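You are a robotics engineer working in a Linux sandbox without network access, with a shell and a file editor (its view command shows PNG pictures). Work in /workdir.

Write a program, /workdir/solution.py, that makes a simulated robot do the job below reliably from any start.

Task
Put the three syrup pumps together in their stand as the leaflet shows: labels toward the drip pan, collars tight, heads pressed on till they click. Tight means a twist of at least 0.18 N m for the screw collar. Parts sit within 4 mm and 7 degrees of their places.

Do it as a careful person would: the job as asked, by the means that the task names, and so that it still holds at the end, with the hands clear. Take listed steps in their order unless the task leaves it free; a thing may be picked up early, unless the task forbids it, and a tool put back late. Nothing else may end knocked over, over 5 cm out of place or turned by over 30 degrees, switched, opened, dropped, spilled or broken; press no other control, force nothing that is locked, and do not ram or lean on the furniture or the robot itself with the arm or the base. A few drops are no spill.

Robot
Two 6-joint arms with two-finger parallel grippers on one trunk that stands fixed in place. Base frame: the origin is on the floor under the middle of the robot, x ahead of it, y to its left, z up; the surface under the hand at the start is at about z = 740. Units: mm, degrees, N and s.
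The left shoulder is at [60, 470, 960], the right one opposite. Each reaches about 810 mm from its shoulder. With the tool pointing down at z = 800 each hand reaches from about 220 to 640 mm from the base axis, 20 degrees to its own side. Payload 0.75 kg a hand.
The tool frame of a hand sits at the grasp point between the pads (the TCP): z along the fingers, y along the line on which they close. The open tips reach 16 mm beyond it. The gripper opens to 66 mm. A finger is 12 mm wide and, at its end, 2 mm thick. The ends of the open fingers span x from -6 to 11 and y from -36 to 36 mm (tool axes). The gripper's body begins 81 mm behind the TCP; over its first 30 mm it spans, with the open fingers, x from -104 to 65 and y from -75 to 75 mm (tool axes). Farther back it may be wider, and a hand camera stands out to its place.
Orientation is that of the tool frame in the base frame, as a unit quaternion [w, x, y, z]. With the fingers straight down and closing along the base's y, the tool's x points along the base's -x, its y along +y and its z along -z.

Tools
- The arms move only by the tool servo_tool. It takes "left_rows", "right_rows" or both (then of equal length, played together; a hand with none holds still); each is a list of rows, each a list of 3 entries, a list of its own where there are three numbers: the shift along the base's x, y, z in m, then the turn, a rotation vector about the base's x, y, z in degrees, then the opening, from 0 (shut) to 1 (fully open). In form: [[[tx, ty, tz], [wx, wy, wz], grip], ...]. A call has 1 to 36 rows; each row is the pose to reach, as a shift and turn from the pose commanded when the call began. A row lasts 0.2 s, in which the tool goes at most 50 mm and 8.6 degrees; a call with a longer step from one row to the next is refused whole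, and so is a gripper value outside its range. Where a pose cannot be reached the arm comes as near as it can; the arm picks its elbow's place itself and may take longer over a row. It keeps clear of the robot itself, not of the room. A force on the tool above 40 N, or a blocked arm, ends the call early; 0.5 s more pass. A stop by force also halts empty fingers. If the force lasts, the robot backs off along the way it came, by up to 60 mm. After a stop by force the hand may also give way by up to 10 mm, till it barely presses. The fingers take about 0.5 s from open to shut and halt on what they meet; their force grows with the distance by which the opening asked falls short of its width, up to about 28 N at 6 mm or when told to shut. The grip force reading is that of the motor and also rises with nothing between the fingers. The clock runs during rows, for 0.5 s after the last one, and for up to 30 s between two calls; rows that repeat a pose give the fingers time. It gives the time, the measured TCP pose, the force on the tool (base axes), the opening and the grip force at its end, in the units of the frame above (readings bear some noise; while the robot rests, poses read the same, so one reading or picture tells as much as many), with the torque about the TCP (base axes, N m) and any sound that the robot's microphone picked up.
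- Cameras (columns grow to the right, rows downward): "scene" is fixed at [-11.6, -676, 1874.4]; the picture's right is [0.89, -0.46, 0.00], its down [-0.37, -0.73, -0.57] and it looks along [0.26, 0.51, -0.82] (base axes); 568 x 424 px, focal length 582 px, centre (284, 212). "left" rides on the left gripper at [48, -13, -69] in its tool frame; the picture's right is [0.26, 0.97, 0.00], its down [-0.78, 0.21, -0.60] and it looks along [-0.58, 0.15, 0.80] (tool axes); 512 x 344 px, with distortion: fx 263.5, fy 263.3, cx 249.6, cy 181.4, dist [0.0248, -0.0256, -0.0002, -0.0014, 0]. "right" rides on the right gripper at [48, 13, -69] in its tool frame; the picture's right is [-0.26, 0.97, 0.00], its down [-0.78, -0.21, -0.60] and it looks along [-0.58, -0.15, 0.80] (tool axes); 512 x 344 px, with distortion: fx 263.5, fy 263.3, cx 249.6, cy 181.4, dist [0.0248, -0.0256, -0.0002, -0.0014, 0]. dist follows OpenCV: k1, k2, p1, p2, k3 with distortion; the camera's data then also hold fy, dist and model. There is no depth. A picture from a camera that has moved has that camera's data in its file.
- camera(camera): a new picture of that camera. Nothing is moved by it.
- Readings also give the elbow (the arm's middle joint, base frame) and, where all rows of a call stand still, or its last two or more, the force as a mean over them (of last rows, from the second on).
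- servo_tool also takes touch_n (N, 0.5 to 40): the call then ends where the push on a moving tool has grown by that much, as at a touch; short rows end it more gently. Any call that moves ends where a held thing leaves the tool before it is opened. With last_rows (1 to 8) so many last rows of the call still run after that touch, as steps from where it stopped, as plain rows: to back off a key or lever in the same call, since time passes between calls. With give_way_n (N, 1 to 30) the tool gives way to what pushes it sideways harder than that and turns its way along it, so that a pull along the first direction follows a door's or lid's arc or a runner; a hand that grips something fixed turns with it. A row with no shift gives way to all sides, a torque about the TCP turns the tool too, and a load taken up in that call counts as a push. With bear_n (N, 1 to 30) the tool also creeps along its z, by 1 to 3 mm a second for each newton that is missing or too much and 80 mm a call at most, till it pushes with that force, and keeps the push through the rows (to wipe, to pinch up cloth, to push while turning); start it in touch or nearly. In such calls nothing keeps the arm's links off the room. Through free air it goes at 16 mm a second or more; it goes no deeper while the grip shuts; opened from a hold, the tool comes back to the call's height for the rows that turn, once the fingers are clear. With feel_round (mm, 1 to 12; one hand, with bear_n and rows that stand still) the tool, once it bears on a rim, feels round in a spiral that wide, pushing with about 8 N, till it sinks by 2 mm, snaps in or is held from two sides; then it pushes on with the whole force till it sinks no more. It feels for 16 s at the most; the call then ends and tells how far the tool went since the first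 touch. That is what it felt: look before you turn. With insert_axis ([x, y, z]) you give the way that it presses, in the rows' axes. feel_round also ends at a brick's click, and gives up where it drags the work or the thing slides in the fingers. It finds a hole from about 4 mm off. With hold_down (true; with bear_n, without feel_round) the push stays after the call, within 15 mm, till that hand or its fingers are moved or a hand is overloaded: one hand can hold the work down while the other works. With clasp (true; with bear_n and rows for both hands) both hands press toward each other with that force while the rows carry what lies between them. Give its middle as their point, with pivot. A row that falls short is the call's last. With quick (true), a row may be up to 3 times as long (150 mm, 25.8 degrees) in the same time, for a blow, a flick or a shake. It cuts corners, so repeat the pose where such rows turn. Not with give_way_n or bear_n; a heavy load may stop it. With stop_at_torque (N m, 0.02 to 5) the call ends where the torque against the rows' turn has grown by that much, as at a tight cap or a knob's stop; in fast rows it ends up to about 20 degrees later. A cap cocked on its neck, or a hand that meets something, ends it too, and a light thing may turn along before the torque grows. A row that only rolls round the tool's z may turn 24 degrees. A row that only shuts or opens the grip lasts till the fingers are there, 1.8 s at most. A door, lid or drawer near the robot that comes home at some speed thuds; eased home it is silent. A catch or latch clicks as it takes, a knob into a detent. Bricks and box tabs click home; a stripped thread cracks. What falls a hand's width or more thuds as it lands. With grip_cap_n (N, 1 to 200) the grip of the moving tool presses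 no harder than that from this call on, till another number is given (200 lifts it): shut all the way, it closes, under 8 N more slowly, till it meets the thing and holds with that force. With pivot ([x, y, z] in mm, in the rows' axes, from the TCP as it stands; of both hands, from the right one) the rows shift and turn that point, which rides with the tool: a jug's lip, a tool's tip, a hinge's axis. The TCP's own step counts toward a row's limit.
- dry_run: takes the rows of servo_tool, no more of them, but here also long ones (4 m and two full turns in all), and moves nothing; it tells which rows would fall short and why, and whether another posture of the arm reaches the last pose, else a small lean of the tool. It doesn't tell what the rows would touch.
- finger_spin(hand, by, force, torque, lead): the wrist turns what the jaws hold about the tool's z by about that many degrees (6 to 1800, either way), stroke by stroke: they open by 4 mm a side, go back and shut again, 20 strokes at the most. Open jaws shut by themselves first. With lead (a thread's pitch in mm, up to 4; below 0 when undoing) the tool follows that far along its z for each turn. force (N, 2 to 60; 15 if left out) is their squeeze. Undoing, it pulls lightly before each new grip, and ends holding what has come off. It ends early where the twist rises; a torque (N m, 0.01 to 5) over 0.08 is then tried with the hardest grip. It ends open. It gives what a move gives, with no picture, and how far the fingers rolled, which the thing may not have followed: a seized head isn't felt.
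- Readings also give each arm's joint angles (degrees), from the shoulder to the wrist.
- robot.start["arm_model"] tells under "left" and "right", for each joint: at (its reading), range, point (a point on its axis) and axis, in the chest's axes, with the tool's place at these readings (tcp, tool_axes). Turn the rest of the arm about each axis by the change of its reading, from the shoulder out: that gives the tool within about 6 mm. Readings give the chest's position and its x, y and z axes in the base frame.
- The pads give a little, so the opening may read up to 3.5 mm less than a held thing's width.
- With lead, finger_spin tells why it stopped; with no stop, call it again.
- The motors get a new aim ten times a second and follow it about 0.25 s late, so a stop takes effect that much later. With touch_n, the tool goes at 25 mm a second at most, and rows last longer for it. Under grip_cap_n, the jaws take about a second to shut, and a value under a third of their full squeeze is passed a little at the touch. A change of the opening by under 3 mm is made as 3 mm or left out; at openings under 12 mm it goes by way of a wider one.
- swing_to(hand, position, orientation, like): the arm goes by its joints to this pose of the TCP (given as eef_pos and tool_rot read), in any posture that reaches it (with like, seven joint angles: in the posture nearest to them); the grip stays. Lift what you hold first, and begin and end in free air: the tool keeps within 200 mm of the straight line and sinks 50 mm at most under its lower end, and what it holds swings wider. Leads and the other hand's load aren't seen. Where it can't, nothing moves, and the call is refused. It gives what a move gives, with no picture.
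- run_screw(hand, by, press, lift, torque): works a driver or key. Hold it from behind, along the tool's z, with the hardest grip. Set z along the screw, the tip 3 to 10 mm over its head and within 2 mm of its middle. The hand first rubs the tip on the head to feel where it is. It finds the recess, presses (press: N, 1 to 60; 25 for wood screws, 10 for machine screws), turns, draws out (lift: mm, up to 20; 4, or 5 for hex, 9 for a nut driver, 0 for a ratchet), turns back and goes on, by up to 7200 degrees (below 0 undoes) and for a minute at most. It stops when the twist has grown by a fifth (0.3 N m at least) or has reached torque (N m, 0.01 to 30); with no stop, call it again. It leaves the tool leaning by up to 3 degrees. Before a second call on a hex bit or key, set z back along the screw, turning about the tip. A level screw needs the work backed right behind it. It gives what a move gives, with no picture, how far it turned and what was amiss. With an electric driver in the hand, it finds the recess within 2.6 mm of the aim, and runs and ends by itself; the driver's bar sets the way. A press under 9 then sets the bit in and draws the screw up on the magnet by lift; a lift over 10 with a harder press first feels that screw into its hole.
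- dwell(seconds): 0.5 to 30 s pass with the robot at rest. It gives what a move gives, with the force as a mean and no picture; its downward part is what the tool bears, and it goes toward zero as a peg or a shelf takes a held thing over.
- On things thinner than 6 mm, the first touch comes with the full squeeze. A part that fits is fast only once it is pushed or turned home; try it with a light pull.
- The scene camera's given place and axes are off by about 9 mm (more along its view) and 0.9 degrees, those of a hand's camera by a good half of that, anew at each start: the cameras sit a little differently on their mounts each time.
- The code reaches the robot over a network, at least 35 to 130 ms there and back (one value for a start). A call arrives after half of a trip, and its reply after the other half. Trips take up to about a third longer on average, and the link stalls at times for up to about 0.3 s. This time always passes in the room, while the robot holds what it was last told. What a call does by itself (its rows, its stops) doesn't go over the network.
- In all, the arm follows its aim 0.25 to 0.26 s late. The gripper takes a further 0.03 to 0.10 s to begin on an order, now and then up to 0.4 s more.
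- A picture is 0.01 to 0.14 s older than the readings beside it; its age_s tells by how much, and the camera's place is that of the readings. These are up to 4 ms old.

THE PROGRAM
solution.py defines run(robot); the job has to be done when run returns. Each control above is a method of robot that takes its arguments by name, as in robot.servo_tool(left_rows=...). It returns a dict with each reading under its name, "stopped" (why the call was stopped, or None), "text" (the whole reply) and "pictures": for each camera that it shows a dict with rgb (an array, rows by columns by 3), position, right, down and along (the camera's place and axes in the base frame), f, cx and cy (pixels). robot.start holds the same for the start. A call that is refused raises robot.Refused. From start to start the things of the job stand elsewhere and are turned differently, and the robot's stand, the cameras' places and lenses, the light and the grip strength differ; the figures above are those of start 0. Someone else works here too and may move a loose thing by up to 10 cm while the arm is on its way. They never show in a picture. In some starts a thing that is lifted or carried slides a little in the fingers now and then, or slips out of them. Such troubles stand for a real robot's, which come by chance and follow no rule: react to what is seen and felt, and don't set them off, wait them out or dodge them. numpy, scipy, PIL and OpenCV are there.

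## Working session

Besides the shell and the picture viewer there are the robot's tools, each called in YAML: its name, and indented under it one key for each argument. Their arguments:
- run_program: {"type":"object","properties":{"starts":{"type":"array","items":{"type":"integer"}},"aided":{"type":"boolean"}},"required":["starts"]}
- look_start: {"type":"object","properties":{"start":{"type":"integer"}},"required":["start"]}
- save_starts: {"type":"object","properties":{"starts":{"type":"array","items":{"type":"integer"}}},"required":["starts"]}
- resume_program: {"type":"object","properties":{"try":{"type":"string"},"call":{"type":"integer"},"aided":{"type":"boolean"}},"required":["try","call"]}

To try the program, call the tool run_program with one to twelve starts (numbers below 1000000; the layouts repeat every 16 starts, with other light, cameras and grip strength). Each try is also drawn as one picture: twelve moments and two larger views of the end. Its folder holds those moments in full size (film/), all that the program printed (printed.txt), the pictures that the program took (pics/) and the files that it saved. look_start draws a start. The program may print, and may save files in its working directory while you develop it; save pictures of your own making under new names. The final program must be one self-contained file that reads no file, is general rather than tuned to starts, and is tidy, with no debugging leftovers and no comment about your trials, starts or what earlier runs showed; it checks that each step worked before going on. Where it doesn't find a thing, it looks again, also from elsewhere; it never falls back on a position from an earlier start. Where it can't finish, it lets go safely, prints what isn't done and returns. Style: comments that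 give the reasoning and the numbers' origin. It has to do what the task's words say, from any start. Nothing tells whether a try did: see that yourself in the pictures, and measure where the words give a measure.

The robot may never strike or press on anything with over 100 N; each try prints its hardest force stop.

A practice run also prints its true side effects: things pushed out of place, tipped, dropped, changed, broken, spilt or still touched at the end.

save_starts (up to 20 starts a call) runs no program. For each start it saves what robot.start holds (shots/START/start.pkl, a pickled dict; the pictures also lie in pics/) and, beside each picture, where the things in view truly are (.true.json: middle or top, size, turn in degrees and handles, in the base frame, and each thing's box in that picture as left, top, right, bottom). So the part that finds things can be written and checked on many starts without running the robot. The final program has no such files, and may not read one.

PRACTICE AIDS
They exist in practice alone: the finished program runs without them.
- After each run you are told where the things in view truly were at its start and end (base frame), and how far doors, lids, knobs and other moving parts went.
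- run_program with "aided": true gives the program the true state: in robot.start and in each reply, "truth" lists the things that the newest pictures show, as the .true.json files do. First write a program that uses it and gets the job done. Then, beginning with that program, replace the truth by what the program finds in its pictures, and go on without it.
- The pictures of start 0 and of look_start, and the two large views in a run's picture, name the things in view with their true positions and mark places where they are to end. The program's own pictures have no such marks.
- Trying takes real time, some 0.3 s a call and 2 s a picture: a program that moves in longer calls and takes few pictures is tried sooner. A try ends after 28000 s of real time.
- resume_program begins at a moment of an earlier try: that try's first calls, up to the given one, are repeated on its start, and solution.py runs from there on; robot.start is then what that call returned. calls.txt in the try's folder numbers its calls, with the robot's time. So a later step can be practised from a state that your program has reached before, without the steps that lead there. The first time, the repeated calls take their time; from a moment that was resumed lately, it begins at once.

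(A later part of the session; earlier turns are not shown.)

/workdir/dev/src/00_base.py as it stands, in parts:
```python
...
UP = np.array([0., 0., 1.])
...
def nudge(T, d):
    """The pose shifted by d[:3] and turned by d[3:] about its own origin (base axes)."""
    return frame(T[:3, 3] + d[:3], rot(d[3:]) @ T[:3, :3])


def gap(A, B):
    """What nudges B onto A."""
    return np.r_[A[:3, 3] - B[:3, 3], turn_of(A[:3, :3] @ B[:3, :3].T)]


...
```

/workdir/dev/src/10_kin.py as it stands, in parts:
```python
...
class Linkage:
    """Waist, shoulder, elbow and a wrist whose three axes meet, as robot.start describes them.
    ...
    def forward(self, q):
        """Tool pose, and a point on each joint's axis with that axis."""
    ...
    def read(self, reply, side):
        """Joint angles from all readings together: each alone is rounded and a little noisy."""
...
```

run_program:
  starts: [6]
  aided: true

```text
start 6: the program ran to its end; ended at 58 s after 71 calls; force stops 0; side effects: none; picture: runs/011_start6/film.png
truly, at the start (base frame, mm): pump stand middle [380.0, 70.0, 767.0], turned -90.0 degrees; honey bottle middle [340.0, 452.0, 795.0], turned -11.0 degrees; pump middle [520.0, -145.0, 812.0], turned -90.0 degrees; mustard bottle middle [302.0, 335.0, 795.0], turned -13.0 degrees; pump middle [520.0, -195.0, 812.0], turned -90.0 degrees; molasses bottle middle [575.0, 383.0, 795.0], turned 83.0 degrees; pump middle [520.0, -245.0, 812.0], turned -90.0 degrees; drip pan middle [423.0, 397.0, 760.0], turned 98.0 degrees; drip grate middle [515.0, 340.0, 764.0], turned -90.0 degrees; screw collar middle [436.0, -161.0, 759.0], turned -109.0 degrees; pump head middle [501.0, -47.0, 761.0], turned 144.0 degrees; screw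 collar middle [415.0, -241.0, 759.0], turned 93.0 degrees; pump head middle [350.0, -110.0, 761.0], turned 99.0 degrees; screw collar middle [436.0, -301.0, 759.0], turned -72.0 degrees; pump head middle [301.0, -280.0, 761.0], turned 111.0 degrees; pump drainer middle [520.0, -195.0, 792.0], turned -90.0 degrees
truly, at the end (base frame, mm): pump stand middle [380.0, 70.0, 767.0], turned -90.0 degrees; honey bottle middle [340.0, 452.0, 795.0], turned -11.0 degrees; pump middle [520.0, -145.0, 812.0], turned -90.0 degrees; mustard bottle middle [302.0, 335.0, 795.0], turned -13.0 degrees; pump middle [520.0, -195.0, 812.0], turned -90.0 degrees; molasses bottle middle [575.0, 383.0, 795.0], turned 83.0 degrees; pump middle [520.0, -245.0, 812.0], turned -90.0 degrees; drip pan middle [423.0, 397.0, 760.0], turned 98.0 degrees; drip grate middle [515.0, 340.0, 764.0], turned -90.0 degrees; screw collar middle [436.0, -161.0, 759.0], turned -109.0 degrees; pump head middle [501.0, -47.0, 761.0], turned 144.0 degrees; screw collar middle [415.0, -241.0, 759.0], turned 93.0 degrees; pump head middle [350.0, -110.0, 761.0], turned 99.0 degrees; screw collar middle [436.0, -301.0, 759.0], turned -72.0 degrees; pump head middle [301.0, -280.0, 761.0], turned 111.0 degrees; pump drainer middle [520.0, -195.0, 792.0], turned -90.0 degrees
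.73   0.91   1.04   1.19   1.31   1.32   1.64   1.82   2.  ]
 [  0.08   0.08   0.42   0.6    0.65   1.04   1.14   1.17   1.39   1.45   1.89   1.89   2.01   2.08]]
time_s: 33.8
left_eef_pos: [275.5, 88.6, 1062.3]
left_tool_rot: [-0.004, 0.002, 1.0, 0.009]
left_force: [1.9, -1.7, -0.1]
left_moment: [0.01, 0.02, 0.0]
left_gripper_width: 65.9
left_finger_force: 0.0
left_joint angles: [60.6, 16.8, 0.0, 67.2, 0.0, 97.2, 60.3]
left_elbow: [131.0, 345.0, 1229.9]
right_eef_pos: [448.2, -182.2, 875.4]
right_tool_rot: [-0.004, -0.003, 1.0, -0.001]
right_force: [0.8, 1.4, 3.0]
right_moment: [-0.04, 0.07, -0.02]
right_gripper_width: 65.9
right_finger_force: 0.1
right_joint angles: [36.5, 31.2, 0.0, 80.5, 0.2, 68.8, 36.0]
right_elbow: [225.9, -346.8, 1185.9]
right joints allow a turn about the tool's z of: [140.0, -210.0]
chest position: [0.1, 0.2, 960.1]
chest axes: [[1.0, 0.0, 0.0], [0.0, 1.0, 0.0], [0.0, 0.0, 1.0]]
outback
[[-0.63 -0.75 -1.49 -1.68 -1.82 -1.98 -2.09 -2.4  -2.37 -2.08 -2.09 -2.14 -2.07 -2.42]
 [-0.43 -0.49 -1.17 -1.27 -1.38 -1.53 -1.57 -1.63 -1.6  -1.43 -1.44 -1.5  -1.49 -1.66]
 [-1.18 -1.38 -2.78 -2.77 -2.97 -3.12 -3.21 -3.13 -3.32 -3.38 -3.44 -3.52 -3.75 -4.04]
 [-0.07 -0.09 -0.17 -0.21 -0.22 -0.26 -0.27 -0.3  -0.31 -0.27 -0.27 -0.28 -0.29 -0.33]
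 [ 0.09  0.12  0.2   0.26  0.27  0.31  0.33  0.41  0.43  0.34  0.34  0.36  0.37  0.45]
 [ 0.    0.01  0.    0.    0.    0.01  0.01  0.01  0.01  0.01  0.01  0.01  0.01  0.  ]
 [ 0.01  0.01 -0.    0.    0.    0.    0.    0.01  0.01  0.01  0.01  0.01  0.01  0.01]
 [ 0.02  0.03  0.03  0.03  0.02  0.03  0.03  0.03  0.06  0.07  0.07  0.07  0.11  0.12]
 [ 0.2   0.23  0.53  0.52  0.57  0.59  0.61  0.6   0.58  0.58  0.59  0.6   0.58  0.62]]
rot.1
[[ 0.   -0.01 -0.05 -0.06 -0.61 -0.61 -0.61 -0.56  0.35  0.29  0.31  0.15  0.29  0.29]
 [ 0.   -0.01  0.09  0.08 -0.38 -0.38 -0.38 -0.39  0.26  0.21  0.17  0.15  0.04 -0.02]
 [ 0.   -0.06 -0.05 -0.11 -0.12 -0.12 -0.12 -0.11 -0.15 -0.22 -0.28 -0.49 -0.47 -0.54]
 [ 0.   -0.   -0.01 -0.01 -0.12 -0.12 -0.12 -0.11  0.05  0.04  0.05  0.03  0.04  0.03]
 [ 0.    0.   -0.01 -0.    0.18  0.18  0.18  0.17 -0.1  -0.08 -0.07 -0.02 -0.03 -0.02]
 [ 0.   -0.    0.05  0.05  0.1   0.1   0.1   0.1   0.22  0.32  0.38  0.91  0.96  0.96]
 [ 0.    0.    0.02  0.02  0.    0.    0.   -0.    0.01  0.01 -0.    0.   -0.02 -0.02]
 [ 0.    0.01  0.01  0.01  0.02  0.02  0.02  0.02  0.02  0.02  0.03  0.05  0.06  0.06]
 [ 0.    0.   -0.    0.    0.    0.    0.   -0.   -0.01  0.    0.01  0.   -0.    0.01]]
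```

```bash
cd /workdir; head -30 runs/011_start6/printed.txt | sed 's/  */ /g'
```

```text
tiny
[[ 0.24 0.41 0.56 0.7 0.76 0.89 0.98 1.16 1.21 1.44 1.49 1.54 1.6 1.77]
 [ 0.1 0.16 0.22 0.48 0.47 0.56 0.59 0.68 0.54 0.42 0.48 0.47 0.46 0.53]
 [ 0.17 0.1 0.08 0.26 0.32 0.24 0.27 0.42 0.3 0.36 0.43 0.44 0.45 0.55]
 [ 0.03 0.03 0.06 0.09 0.09 0.12 0.13 0.14 0.12 0.14 0.15 0.15 0.15 0.16]
 [-0.02 -0.03 -0.07 -0.1 -0.11 -0.1 -0.12 -0.14 -0.13 -0.16 -0.17 -0.18 -0.18 -0.2 ]
 [ 0.06 0.06 0.05 0.06 0.06 0.05 0.05 0.04 0.03 0.02 0.02 0.02 0.01 0.01]
 [-0.01 -0.02 -0.02 -0.01 -0.01 -0.02 -0.03 -0.03 -0.04 -0.07 -0.07 -0.07 -0.07 -0.08]
 [ 0.02 0.05 0.04 0.06 0.06 0.08 0.09 0.1 0.11 0.11 0.11 0.11 0.11 0.13]
 [-0.07 -0.1 -0.09 -0.16 -0.17 -0.19 -0.2 -0.26 -0.25 -0.26 -0.27 -0.28 -0.28 -0.33]]
z-.3
[[ 0.02 0.97 0.96 0.95 1.51 1.37 1.38 1.5 1.49 1.48 1.93 1.68 1.62 1.62]
 [ 0.1 0.56 0.56 0.55 0.95 0.9 0.84 0.95 0.94 0.87 1.22 1.2 1.2 1.13]
 [-0.04 -0.01 -0.07 -0.13 -0.18 -0.46 -0.53 -0.67 -0.73 -0.85 -0.96 -1.18 -1.25 -1.37]
 [ 0.01 0.18 0.18 0.17 0.28 0.26 0.25 0.28 0.28 0.27 0.37 0.36 0.36 0.35]
 [-0.01 -0.25 -0.25 -0.24 -0.42 -0.39 -0.39 -0.43 -0.42 -0.41 -0.54 -0.52 -0.51 -0.5 ]
 [ 0. -0.04 -0.04 -0.04 0. 0. 0. 0. 0. -0. -0. 0. 0.01 0. ]
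 [ 0.01 -0.01 -0.01 -0.01 -0. -0. -0.01 -0. -0. -0.01 -0.01 0. 0.01 0. ]
 [ 0.01 0.01 0.01 0.02 0.02 0.03 0.03 0.04 0.04 0.05 0.05 0.04 0.04 0.05]
 [-0.01 -0.01 -0.01 -0.01 0. 0.04 0.05 0.07 0.07 0.08 0.1 0.16 0.17 0.18]]
z-2
[[ 0.83 1.06 0.77 0.75 1.04 0.67 0.69 1.07 0.8 0.96 0.73 0.89 0.98 1.28]
 [ 0.27 0.64 0.5 0.38 0.54 0.27 0.17 0.4 0.32 0.41 0.16 0.31 0.4 0.7 ]
 [ -1.05 -3.76 -5.8 -6.87 -8.95 -11.38 -13.36 -14.6 -16.94 -18.31 -20.51 -23.18 -25.34 -27.24]
 [ 0.13 0.06 0.1 0.12 0.1 0.12 0.06 0.1 0.05 0.09 0.15 0.07 0.06 0.11]
 [ -0.18 -0.1 -0.12 -0.16 -0.14 -0.15 -0.11 -0.14 -0.11 -0.09 -0.21 -0.11 -0.11 -0.14]
 [ -0.02 -0. -0.01 -0.02 -0.02 0.04 0.05 0.04 0.06 0.03 0.04 0.05 0.05 0.04]
 [ -0.03 -0.01 -0.01 -0.02 -0.02 -0.03 -0.03 -0.04 -0.02 -0.04 -0.04 -0.03 -0.03 -0.02]
 [ 0.07 0.4 0.44 0.46 0.67 0.73 0.91 1.04 1.19 1.31 1.32 1.64 1.82 2. ]
 [ 0.08 0.08 0.42 0.6 0.65 1.04 1.14 1.17 1.39 1.45 1.89 1.89 2.01 2.08]]
```

```bash
cd /workdir; cat > dev/x_n.py <<'E'
np.set_printoptions(precision=2, suppress=True, linewidth=250)
def run(robot):
    h='right'; k=Linkage(robot.start,h)
    def go(rows): 
        r=robot.servo_tool(right_rows=[[[x/1000 for x in a],list(b),1.] for a,b in rows]); return k.read(r,h),r
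    Z=(0,0,0)
    def seq(name,calls):
        go([((0,0,10*i),Z) for i in range(1,9)]); go([((0,0,-20),Z)])
        q,r=go([((0,0,-3),Z)]); T0=k.forward(q)[0]; T=T0.copy(); E=[]
        for rows in calls:
            q,r=go(rows); T=nudge(T,np.r_[rows[-1][0],rows[-1][1]]); E.append(gap(k.forward(q)[0],T))
        print(name); print(np.array(E).T[[0,2,3,4]].round(2))
        d=gap(T0,T); go([(d[:3]*i/3-UP*19*i,d[3:]*i/3) for i in (1,2,3)])
    q,r=go([((20*i,-60*i/2,-15*i),Z) for i in range(1,10)]+[((180,-270-10*i,-135),Z) for i in range(1,10)]); print(q,r['right_eef_pos'])
    D=(0,0,-2.5)
    seq('none',[[(D,Z)]]*20)
    seq('.003',[[(D,(0,0.003,0))]]*20)
    seq('.03',[[(D,(0,0.03,0))]]*20)
    seq('.2',[[(D,(0,0.2,0))]]*20)
    seq('z.2',[[(D,(0,0,0.2))]]*20)
    seq('alt',[[(D,(0,0.4,0))],[(D,Z)],[(D,Z)],[(D,Z)]]*5)
E
cat dev/src/00_base.py dev/src/10_kin.py dev/x_n.py > solution.py
```

```text
(no output)
```

run_program:
  starts: [6]
  aided: true

```text
start 6: the program ran to its end; ended at 125 s after 145 calls; force stops 0; side effects: none; picture: runs/012_start6/film.png
truly, at the start (base frame, mm): pump stand middle [380.0, 70.0, 767.0], turned -90.0 degrees; honey bottle middle [340.0, 452.0, 795.0], turned -11.0 degrees; pump middle [520.0, -145.0, 812.0], turned -90.0 degrees; mustard bottle middle [302.0, 335.0, 795.0], turned -13.0 degrees; pump middle [520.0, -195.0, 812.0], turned -90.0 degrees; molasses bottle middle [575.0, 383.0, 795.0], turned 83.0 degrees; pump middle [520.0, -245.0, 812.0], turned -90.0 degrees; drip pan middle [423.0, 397.0, 760.0], turned 98.0 degrees; drip grate middle [515.0, 340.0, 764.0], turned -90.0 degrees; screw collar middle [436.0, -161.0, 759.0], turned -109.0 degrees; pump head middle [501.0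, -47.0, 761.0], turned 144.0 degrees; screw collar middle [415.0, -241.0, 759.0], turned 93.0 degrees; pump head middle [350.0, -110.0, 761.0], turned 99.0 degrees; screw collar middle [436.0, -301.0, 759.0], turned -72.0 degrees; pump head middle [301.0, -280.0, 761.0], turned 111.0 degrees; pump drainer middle [520.0, -195.0, 792.0], turned -90.0 degrees
truly, at the end (base frame, mm): pump stand middle [380.0, 70.0, 767.0], turned -90.0 degrees; honey bottle middle [340.0, 452.0, 795.0], turned -11.0 degrees; pump middle [520.0, -145.0, 812.0], turned -90.0 degrees; mustard bottle middle [302.0, 335.0, 795.0], turned -13.0 degrees; pump middle [520.0, -195.0, 812.0], turned -90.0 degrees; molasses bottle middle [575.0, 383.0, 795.0], turned 83.0 degrees; pump middle [520.0, -245.0, 812.0], turned -90.0 degrees; drip pan middle [423.0, 397.0, 760.0], turned 98.0 degrees; drip grate middle [515.0, 340.0, 764.0], turned -90.0 degrees; screw collar middle [436.0, -161.0, 759.0], turned -109.0 degrees; pump head middle [501.0, -47.0, 761.0], turned 144.0 degrees; screw collar middle [415.0, -241.0, 759.0], turned 93.0 degrees; pump head middle [350.0, -110.0, 761.0], turned 99.0 degrees; screw collar middle [436.0, -301.0, 759.0], turned -72.0 degrees; pump head middle [301.0, -280.0, 761.0], turned 111.0 degrees; napkin middle [636.0, -498.0, 759.0], its own corners [[619.0, -576.0, 741.0], [557.0, -478.0, 741.0], [728.0, -401.0, 741.0], [760.0, -579.0, 741.0]], 32% lying open
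 -0.39 -0.16]]
.003
[[-0.4  -0.33  0.23  0.42  0.03  0.15 -0.39  0.02  0.49 -0.42 -0.07  0.36 -0.1   0.09  0.01 -0.35 -0.85 -0.99 -0.56 -0.4 ]
 [ 1.12  2.05  2.37  1.74  2.46  2.05  1.6   2.45  2.39  2.55  2.87  2.9   3.04  2.12  2.35  2.3   1.97  1.85  1.5   1.86]
 [ 0.   -0.02 -0.02  0.   -0.01 -0.01 -0.01 -0.02 -0.03 -0.   -0.03 -0.04 -0.03 -0.05 -0.04 -0.05 -0.04 -0.05 -0.05 -0.06]
 [-0.02 -0.18 -0.28 -0.23 -0.19 -0.2  -0.18 -0.27 -0.27 -0.2  -0.24 -0.3  -0.3  -0.33 -0.32 -0.25 -0.28 -0.25 -0.34 -0.3 ]]
.03
[[ 0.41  0.21  0.27 -0.24  0.24  0.2  -0.21 -0.22  0.23  0.19  0.13 -0.07 -2.52 -2.88 -1.79 -0.6   0.26 -0.07  0.2   0.27]
 [ 1.93  2.5   3.01  1.9   2.84  2.83  2.68  2.57  3.29  2.81  3.06  3.27  0.28 -0.06  0.84  1.06  1.61  2.53  2.51  2.91]
 [-0.01 -0.03 -0.06 -0.02 -0.06 -0.05 -0.05 -0.02 -0.05 -0.06 -0.06 -0.06 -0.    0.05  0.02  0.01 -0.02 -0.03 -0.03 -0.02]
 [-0.19 -0.34 -0.43 -0.34 -0.5  -0.51 -0.49 -0.48 -0.56 -0.63 -0.65 -0.69  0.29  0.54  0.27  0.   -0.18 -0.29 -0.27 -0.31]]
.2
[[-0.52 -0.5  -0.4  -2.94 -2.61 -3.24 -2.62 -3.59 -2.86 -4.54 -4.21 -3.17 -4.5  -3.64 -2.28 -3.93 -3.1  -4.76 -3.8  -4.67]
 [ 0.63  2.31  3.21 -0.46  0.25 -1.8   0.65 -0.94 -0.45 -2.7  -0.64  0.29 -1.83 -0.5   0.97 -0.87  0.04 -1.02  0.1  -1.85]
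 [-0.   -0.01 -0.02  0.04  0.05  0.12  0.07  0.07  0.03  0.1   0.1   0.09  0.16  0.16  0.12  0.11  0.09  0.13  0.12  0.19]
 [-0.22 -0.46 -0.72  0.14 -0.01  0.31 -0.06  0.25 -0.03  0.59  0.32 -0.02  0.54  0.28 -0.25  0.25 -0.09  0.34 -0.05  0.55]]
z.2
[[ 0.42 -0.17  0.2   0.57  0.56  0.64  0.3   0.79  0.77  0.72  0.68  1.03  0.71  0.82  0.67 -0.18  0.3  -0.02  0.29  0.78]
 [ 1.69  1.    2.66  4.74  5.01  4.24  3.95  3.83  3.23  4.08  4.27  4.06  4.13  4.19  3.42  2.6   3.85  3.27  3.37  4.4 ]
 [-0.04  0.01  0.   -0.01 -0.05 -0.03 -0.1  -0.1  -0.09 -0.09 -0.08 -0.08 -0.13 -0.12 -0.12  0.    0.   -0.08 -0.07 -0.06]
 [-0.19 -0.32 -0.48 -0.55 -0.65 -0.61 -0.63 -0.62 -0.59 -0.66 -0.65 -0.62 -0.73 -0.74 -0.69 -0.37 -0.51 -0.38 -0.4  -0.52]]
alt
[[-0.16  0.56  0.42  0.44 -1.84 -1.29 -0.34  0.73 -2.07 -1.44 -0.38 -0.67 -0.29 -0.04 -0.11 -0.44 -4.03 -3.7  -3.79 -2.79]
 [ 0.98  3.38  3.35  3.6   0.41  0.59  1.38  2.52 -0.46  0.7   1.94  2.6   2.4   2.22  2.14  2.42 -2.01 -0.62 -0.99 -0.81]
 [-0.    0.    0.   -0.02  0.08  0.07  0.06  0.04  0.1   0.09  0.07  0.08  0.07  0.06  0.08  0.09  0.19  0.18  0.19  0.19]
 [-0.49 -0.7  -0.7  -0.73 -0.09 -0.12 -0.26 -0.51  0.17  0.05 -0.19 -0.22 -0.66 -0.62 -0.65 -0.66  0.31  0.3   0.42  0.25]]
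```

```bash
cd /workdir; cat runs/012_start6/printed.txt | sed 's/  */ /g'
```

```text
[-4.45 39.6 75.4 0.2 66.37 -4.68] [562.8, -508.5, 826.8]
none
[[ 0.55 1.06 0.95 1.4 0.88 1.42 1.78 1.23 0.81 0.6 0.94 0.57 0.47 0.31 0.72 0.02 0.05 0.51 0.02 -0.33]
 [ 2.01 2.74 3.4 3.47 3.33 3.32 3.34 3.27 3.16 3.77 2.93 3.27 3.28 2.85 2.85 3.04 2.54 2.22 3.22 2.18]
 [ 0.02 -0. -0.01 -0.02 -0. -0.01 -0.02 -0.02 -0.03 -0.03 -0.03 -0.06 -0.06 -0.01 -0.05 -0.05 -0.02 -0.06 -0.06 -0.02]
 [-0.15 -0.29 -0.42 -0.48 -0.38 -0.38 -0.38 -0.39 -0.37 -0.42 -0.4 -0.42 -0.42 -0.29 -0.42 -0.35 -0.24 -0.37 -0.39 -0.16]]
.003
[[-0.4 -0.33 0.23 0.42 0.03 0.15 -0.39 0.02 0.49 -0.42 -0.07 0.36 -0.1 0.09 0.01 -0.35 -0.85 -0.99 -0.56 -0.4 ]
 [ 1.12 2.05 2.37 1.74 2.46 2.05 1.6 2.45 2.39 2.55 2.87 2.9 3.04 2.12 2.35 2.3 1.97 1.85 1.5 1.86]
 [ 0. -0.02 -0.02 0. -0.01 -0.01 -0.01 -0.02 -0.03 -0. -0.03 -0.04 -0.03 -0.05 -0.04 -0.05 -0.04 -0.05 -0.05 -0.06]
 [-0.02 -0.18 -0.28 -0.23 -0.19 -0.2 -0.18 -0.27 -0.27 -0.2 -0.24 -0.3 -0.3 -0.33 -0.32 -0.25 -0.28 -0.25 -0.34 -0.3 ]]
.03
[[ 0.41 0.21 0.27 -0.24 0.24 0.2 -0.21 -0.22 0.23 0.19 0.13 -0.07 -2.52 -2.88 -1.79 -0.6 0.26 -0.07 0.2 0.27]
 [ 1.93 2.5 3.01 1.9 2.84 2.83 2.68 2.57 3.29 2.81 3.06 3.27 0.28 -0.06 0.84 1.06 1.61 2.53 2.51 2.91]
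 [-0.01 -0.03 -0.06 -0.02 -0.06 -0.05 -0.05 -0.02 -0.05 -0.06 -0.06 -0.06 -0. 0.05 0.02 0.01 -0.02 -0.03 -0.03 -0.02]
 [-0.19 -0.34 -0.43 -0.34 -0.5 -0.51 -0.49 -0.48 -0.56 -0.63 -0.65 -0.69 0.29 0.54 0.27 0. -0.18 -0.29 -0.27 -0.31]]
.2
[[-0.52 -0.5 -0.4 -2.94 -2.61 -3.24 -2.62 -3.59 -2.86 -4.54 -4.21 -3.17 -4.5 -3.64 -2.28 -3.93 -3.1 -4.76 -3.8 -4.67]
 [ 0.63 2.31 3.21 -0.46 0.25 -1.8 0.65 -0.94 -0.45 -2.7 -0.64 0.29 -1.83 -0.5 0.97 -0.87 0.04 -1.02 0.1 -1.85]
 [-0. -0.01 -0.02 0.04 0.05 0.12 0.07 0.07 0.03 0.1 0.1 0.09 0.16 0.16 0.12 0.11 0.09 0.13 0.12 0.19]
 [-0.22 -0.46 -0.72 0.14 -0.01 0.31 -0.06 0.25 -0.03 0.59 0.32 -0.02 0.54 0.28 -0.25 0.25 -0.09 0.34 -0.05 0.55]]
z.2
[[ 0.42 -0.17 0.2 0.57 0.56 0.64 0.3 0.79 0.77 0.72 0.68 1.03 0.71 0.82 0.67 -0.18 0.3 -0.02 0.29 0.78]
 [ 1.69 1. 2.66 4.74 5.01 4.24 3.95 3.83 3.23 4.08 4.27 4.06 4.13 4.19 3.42 2.6 3.85 3.27 3.37 4.4 ]
 [-0.04 0.01 0. -0.01 -0.05 -0.03 -0.1 -0.1 -0.09 -0.09 -0.08 -0.08 -0.13 -0.12 -0.12 0. 0. -0.08 -0.07 -0.06]
 [-0.19 -0.32 -0.48 -0.55 -0.65 -0.61 -0.63 -0.62 -0.59 -0.66 -0.65 -0.62 -0.73 -0.74 -0.69 -0.37 -0.51 -0.38 -0.4 -0.52]]
alt
[[-0.16 0.56 0.42 0.44 -1.84 -1.29 -0.34 0.73 -2.07 -1.44 -0.38 -0.67 -0.29 -0.04 -0.11 -0.44 -4.03 -3.7 -3.79 -2.79]
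 [ 0.98 3.38 3.35 3.6 0.41 0.59 1.38 2.52 -0.46 0.7 1.94 2.6 2.4 2.22 2.14 2.42 -2.01 -0.62 -0.99 -0.81]
 [-0. 0. 0. -0.02 0.08 0.07 0.06 0.04 0.1 0.09 0.07 0.08 0.07 0.06 0.08 0.09 0.19 0.18 0.19 0.19]
 [-0.49 -0.7 -0.7 -0.73 -0.09 -0.12 -0.26 -0.51 0.17 0.05 -0.19 -0.22 -0.66 -0.62 -0.65 -0.66 0.31 0.3 0.42 0.25]]
```

```bash
cd /workdir; cat > dev/x_n.py <<'E'
np.set_printoptions(precision=2, suppress=True, linewidth=350)
def run(robot):
    h='right'; k=Linkage(robot.start,h)
    def go(rows): 
        r=robot.servo_tool(right_rows=[[[x/1000 for x in a],list(b),1.] for a,b in rows]); return k.read(r,h),r
    Z=(0,0,0)
    def seq(name,pre,step,n,f):
        q,r=go(pre); E=[f(q)]
        for i in range(n):
            q,r=go([step]); E.append(f(q))
        print(name,np.diff(E).round(2))
    q,r=go([((20*i,-60*i/2,-15*i),Z) for i in range(1,10)]+[((180,-270-10*i,-135),Z) for i in range(1,10)])
    seq('rx.06',[(Z,(3,0,0))],(Z,(.06,0,0)),40,lambda q:q[3])
    seq('rx.25',[(Z,(1,0,0))],(Z,(.25,0,0)),24,lambda q:q[3])
    seq('y.2',[((0,-15,0),Z)],((0,-.2,0),Z),40,lambda q:q[0]*8.7)
    seq('y.7',[((0,-5,0),Z)],((0,-.7,0),Z),24,lambda q:q[0]*8.7)
E
cat dev/src/00_base.py dev/src/10_kin.py dev/x_n.py > solution.py
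```

```text
(no output)
```

run_program:
  starts: [6]
  aided: true

```text
start 6: the program ran to its end; ended at 105 s after 133 calls; force stops 0; side effects: none; picture: runs/013_start6/film.png
truly, at the start (base frame, mm): pump stand middle [380.0, 70.0, 767.0], turned -90.0 degrees; honey bottle middle [340.0, 452.0, 795.0], turned -11.0 degrees; pump middle [520.0, -145.0, 812.0], turned -90.0 degrees; mustard bottle middle [302.0, 335.0, 795.0], turned -13.0 degrees; pump middle [520.0, -195.0, 812.0], turned -90.0 degrees; molasses bottle middle [575.0, 383.0, 795.0], turned 83.0 degrees; pump middle [520.0, -245.0, 812.0], turned -90.0 degrees; drip pan middle [423.0, 397.0, 760.0], turned 98.0 degrees; drip grate middle [515.0, 340.0, 764.0], turned -90.0 degrees; screw collar middle [436.0, -161.0, 759.0], turned -109.0 degrees; pump head middle [501.0, -47.0, 761.0], turned 144.0 degrees; screw collar middle [415.0, -241.0, 759.0], turned 93.0 degrees; pump head middle [350.0, -110.0, 761.0], turned 99.0 degrees; screw collar middle [436.0, -301.0, 759.0], turned -72.0 degrees; pump head middle [301.0, -280.0, 761.0], turned 111.0 degrees; pump drainer middle [520.0, -195.0, 792.0], turned -90.0 degrees
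truly, at the end (base frame, mm): pump stand middle [380.0, 70.0, 767.0], turned -90.0 degrees; honey bottle middle [340.0, 452.0, 795.0], turned -11.0 degrees; pump middle [520.0, -145.0, 812.0], turned -90.0 degrees; mustard bottle middle [302.0, 335.0, 795.0], turned -13.0 degrees; pump middle [520.0, -195.0, 812.0], turned -90.0 degrees; molasses bottle middle [575.0, 383.0, 795.0], turned 83.0 degrees; pump middle [520.0, -245.0, 812.0], turned -90.0 degrees; drip pan middle [423.0, 397.0, 760.0], turned 98.0 degrees; drip grate middle [515.0, 340.0, 764.0], turned -90.0 degrees; screw collar middle [436.0, -161.0, 759.0], turned -109.0 degrees; pump head middle [501.0, -47.0, 761.0], turned 144.0 degrees; screw collar middle [415.0, -241.0, 759.0], turned 93.0 degrees; pump head middle [350.0, -110.0, 761.0], turned 99.0 degrees; screw collar middle [436.0, -301.0, 759.0], turned -72.0 degrees; pump head middle [301.0, -280.0, 761.0], turned 111.0 degrees; napkin middle [636.0, -498.0, 759.0], its own corners [[619.0, -576.0, 741.0], [557.0, -478.0, 741.0], [728.0, -401.0, 741.0], [760.0, -579.0, 741.0]], 32% lying open
rx.06 [ 0.18  0.   -0.    0.5  -0.    0.01  0.01 -0.   -0.    0.    0.38 -0.   -0.    0.    0.02 -0.   -0.    0.03  0.39 -0.   -0.   -0.   -0.   -0.    0.   -0.    0.8  -0.01 -0.    0.    0.01 -0.   -0.   -0.   -0.    0.12  0.38 -0.   -0.   -0.  ]
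rx.25 [ 0.19  0.37  0.03  0.4   0.06  0.38  0.47  0.38  0.04  0.34  0.    0.44  0.07  0.77 -0.16  0.44 -0.    0.43  0.3   0.11  0.39  0.04  0.38  0.03]
y.2 [-0.17 -0.06  0.01 -0.04 -0.04  0.01  0.01 -0.19 -0.03  0.03 -0.16 -0.12 -0.04 -0.16 -0.36 -0.66  0.01 -0.06 -0.03  0.04 -0.03 -0.06 -0.04 -0.11 -0.2  -0.75 -0.05 -0.13 -0.29 -0.37 -0.04 -0.06 -0.24 -0.07 -1.35 -0.05 -0.05 -0.19 -0.05 -0.05]
y.7 [-0.4  -0.58 -0.26 -1.   -0.39 -1.27 -0.27 -0.34 -1.56 -0.18 -0.04 -0.88 -0.11 -1.11 -0.08 -0.05 -1.71 -0.52 -1.15 -0.79 -0.36 -0.38 -0.9  -1.29]
```

```bash
cd /workdir; ls; ls dev dev/src runs; wc -l dev/src/*; cat dev/src/00_base.py dev/src/10_kin.py
```

```text
dev
pics
runs
shots
solution.py
start0
dev:
a_fric.py
a_fric2.py
a_fric3.py
base.py
build.sh
cal1.pkl
cal6.pkl
cal8.pkl
camT.pkl
camT2.pkl
eng.py
lib.py
m_left0.png
m_left1.png
m_right0.png
m_right1.png
m_scene0.png
m_scene1.png
mont.py
show.py
src
t1.py
t10.py
t2.py
t3.py
t4.py
t5.py
t6.py
t7.py
t8.py
t9.py
u1.py
v.png
v1.png
v2.png
x1.py
x_fric.py
x_n.py
zoom.py

dev/src:
00_base.py
10_kin.py
20_shapes.py
30_view.py
40_world.py
50_arm.py
60_plan.py
70_job.py
90_dev.py

runs:
002_start1
003_start0
004_start0
005_start0
006_start1
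006_start6
006_start8
007_start6
008_start12
008_start6
009_start0
009_start1
009_start6
010_start7
011_start6
012_start6
013_start6
   97 dev/src/00_base.py
   63 dev/src/10_kin.py
  242 dev/src/20_shapes.py
  175 dev/src/30_view.py
  180 dev/src/40_world.py
  107 dev/src/50_arm.py
   76 dev/src/60_plan.py
  172 dev/src/70_job.py
   68 dev/src/90_dev.py
 1180 total
import cv2
import numpy as np
from scipy.spatial.transform import Rotation

# --------------------------------------------------------------------------------------
# Poses: 4 x 4 matrices in mm; turns are rotation vectors in degrees
# --------------------------------------------------------------------------------------
UP = np.array([0., 0., 1.])


def rot(turn):
    return cv2.Rodrigues(np.radians(np.asarray(turn, float)))[0]


def turn_of(R):
    return np.degrees(Rotation.from_matrix(R[..., :3, :3]).as_rotvec())


def spin(axis, degrees):
    """Poses that turn about a coordinate axis (0, 1, 2), one for each angle."""
    a = np.radians(np.asarray(degrees, float))
    T = np.zeros(a.shape + (4, 4)) + np.eye(4)
    i, j = (axis + 1) % 3, (axis + 2) % 3
    T[..., i, i] = T[..., j, j] = np.cos(a)
    T[..., j, i], T[..., i, j] = np.sin(a), -np.sin(a)
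    return T


def frame(place=(0, 0, 0), R=None):
    T = np.eye(4)
    T[:3, 3] = place
    if R is not None:
        T[:3, :3] = R
    return T


def upright(x, y, z, yaw=0.):
    return frame((x, y, z)) @ spin(2, yaw)


def inv(T):
    return np.linalg.inv(T)


def app(T, points):
    return np.asarray(points, float) @ T[:3, :3].T + T[:3, 3]


def shifted(T, by):
    T = T.copy()
    T[..., :3, 3] += by
    return T


def raised(T, by):
    return shifted(T, UP * by)


def nudge(T, d):
    """The pose shifted by d[:3] and turned by d[3:] about its own origin (base axes)."""
    return frame(T[:3, 3] + d[:3], rot(d[3:]) @ T[:3, :3])


def gap(A, B):
    """What nudges B onto A."""
    return np.r_[A[:3, 3] - B[:3, 3], turn_of(A[:3, :3] @ B[:3, :3].T)]


def norm(v):
    return np.linalg.norm(v, axis=-1)


def unit(v):
    return v / np.maximum(norm(v), 1e-9)[..., None]


def wrap(degrees, period=360.):
    return (degrees + period / 2) % period - period / 2


def yaw_of(T):
    return np.degrees(np.arctan2(T[..., 1, 0] - T[..., 0, 1], T[..., 0, 0] + T[..., 1, 1]))


def tilt_of(T):
    return np.degrees(np.arccos(np.clip(T[..., 2, 2], -1, 1)))


def carry(offset):
    """How a small shift and turn about one point shows at a point that lies `offset` from it."""
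    M = np.eye(6)
    M[:3, 3:] = np.radians(np.cross(np.eye(3), offset).T)
    return M


class Trouble(Exception):
    """A step did not work out; the caller looks again and tries anew, or gives up."""


# --------------------------------------------------------------------------------------
# Arm geometry
# --------------------------------------------------------------------------------------
class Linkage:
    """Waist, shoulder, elbow and a wrist whose three axes meet, as robot.start describes them.

    The left arm mirrors the right one; its signs are flipped so that one set of formulas serves.
    """
    JOINTS = [0, 1, 3, 4, 5, 6]     # the third of the seven readings is no joint

    def __init__(self, start, side):
        model = start['arm_model'][side]
        points = np.array(model['point'])[self.JOINTS]
        way = np.sign(model['axis'][0][2])
        self.signs = np.array([way, 1, 1, way, 1, way])
        self.range = np.sort(np.array(model['range'])[self.JOINTS] * self.signs[:, None], axis=1)
        self.shoulder = points[1] + start['chest position']
        upper = points[2] - points[1]
        self.lengths = norm(np.array([upper, points[4] - points[2], model['tcp'] - points[4]]))
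        heading = spin(2, way * model['at'][0])[:3, 0]
        self.crook = np.degrees(np.arctan2(upper @ heading, upper[2])) - model['at'][1]

    def forward(self, q):
        """Tool pose, and a point on each joint's axis with that axis."""
        waist = frame(self.shoulder) @ spin(2, q[0])
        elbow = waist @ spin(1, q[1] + self.crook) @ frame(UP * self.lengths[0]) @ spin(1, q[2] - self.crook)
        wrist = elbow @ frame(UP * self.lengths[1]) @ spin(2, q[3])
        tool = wrist @ spin(1, q[4]) @ spin(2, q[5]) @ frame(UP * self.lengths[2])
        links = np.array([waist, waist, elbow, wrist, wrist, tool])
        return tool, links[:, :3, 3], links[np.arange(6), :3, [2, 1, 1, 2, 1, 2]]

    def jacobian(self, q, at=None):
        """Shift (mm) and turn (degrees) of the hand at a point, per degree of each joint."""
        tool, points, axes = self.forward(q)
        at = tool[:3, 3] if at is None else at
        return np.vstack([np.radians(np.cross(axes, at - points)).T, axes.T])

    def inverse(self, T):
        """Joint angles with the elbow up and the wrist bent down; a straight elbow if too far."""
        a, b, c = self.lengths
        w = T[..., :3, 3] - c * T[..., :3, 2] - self.shoulder
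        q0 = np.degrees(np.arctan2(w[..., 1], w[..., 0]))
        bend = np.arccos(np.clip(((w * w).sum(-1) - a * a - b * b) / (2 * a * b), -1, 1))
        lean = np.arctan2(norm(w[..., :2]), w[..., 2]) - np.arctan2(b * np.sin(bend), a + b * np.cos(bend))
        q1, q2 = np.degrees(lean) - self.crook, np.degrees(bend) + self.crook
        W = spin(1, -q1 - q2) @ spin(2, -q0) @ T
        q3 = np.degrees(np.arctan2(W[..., 1, 2], W[..., 0, 2]))
        q5 = np.degrees(np.arctan2(W[..., 2, 1], -W[..., 2, 0]))
        return np.stack([q0, q1, q2, q3, tilt_of(W), q5], -1)

    def read(self, reply, side):
        """Joint angles from all readings together: each alone is rounded and a little noisy."""
        q = np.array(reply[side + '_joint angles'])[self.JOINTS] * self.signs
        tool, points, axes = self.forward(q)
        w, x, y, z = reply[side + '_tool_rot']
        read = frame(reply[side + '_eef_pos'], Rotation.from_quat([x, y, z, w]).as_matrix())
        elbow = self.jacobian(q, points[2])[:3] * [1, 1, 0, 0, 0, 0]
        noise = np.repeat([.04, .04, .2, .06, .2], 3)
        A = np.vstack([np.eye(6), self.jacobian(q), elbow]) / noise[:, None]
        b = np.r_[np.zeros(6), gap(read, tool), reply[side + '_elbow'] - points[2]] / noise
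        return q + np.linalg.lstsq(A, b, rcond=None)[0]
```

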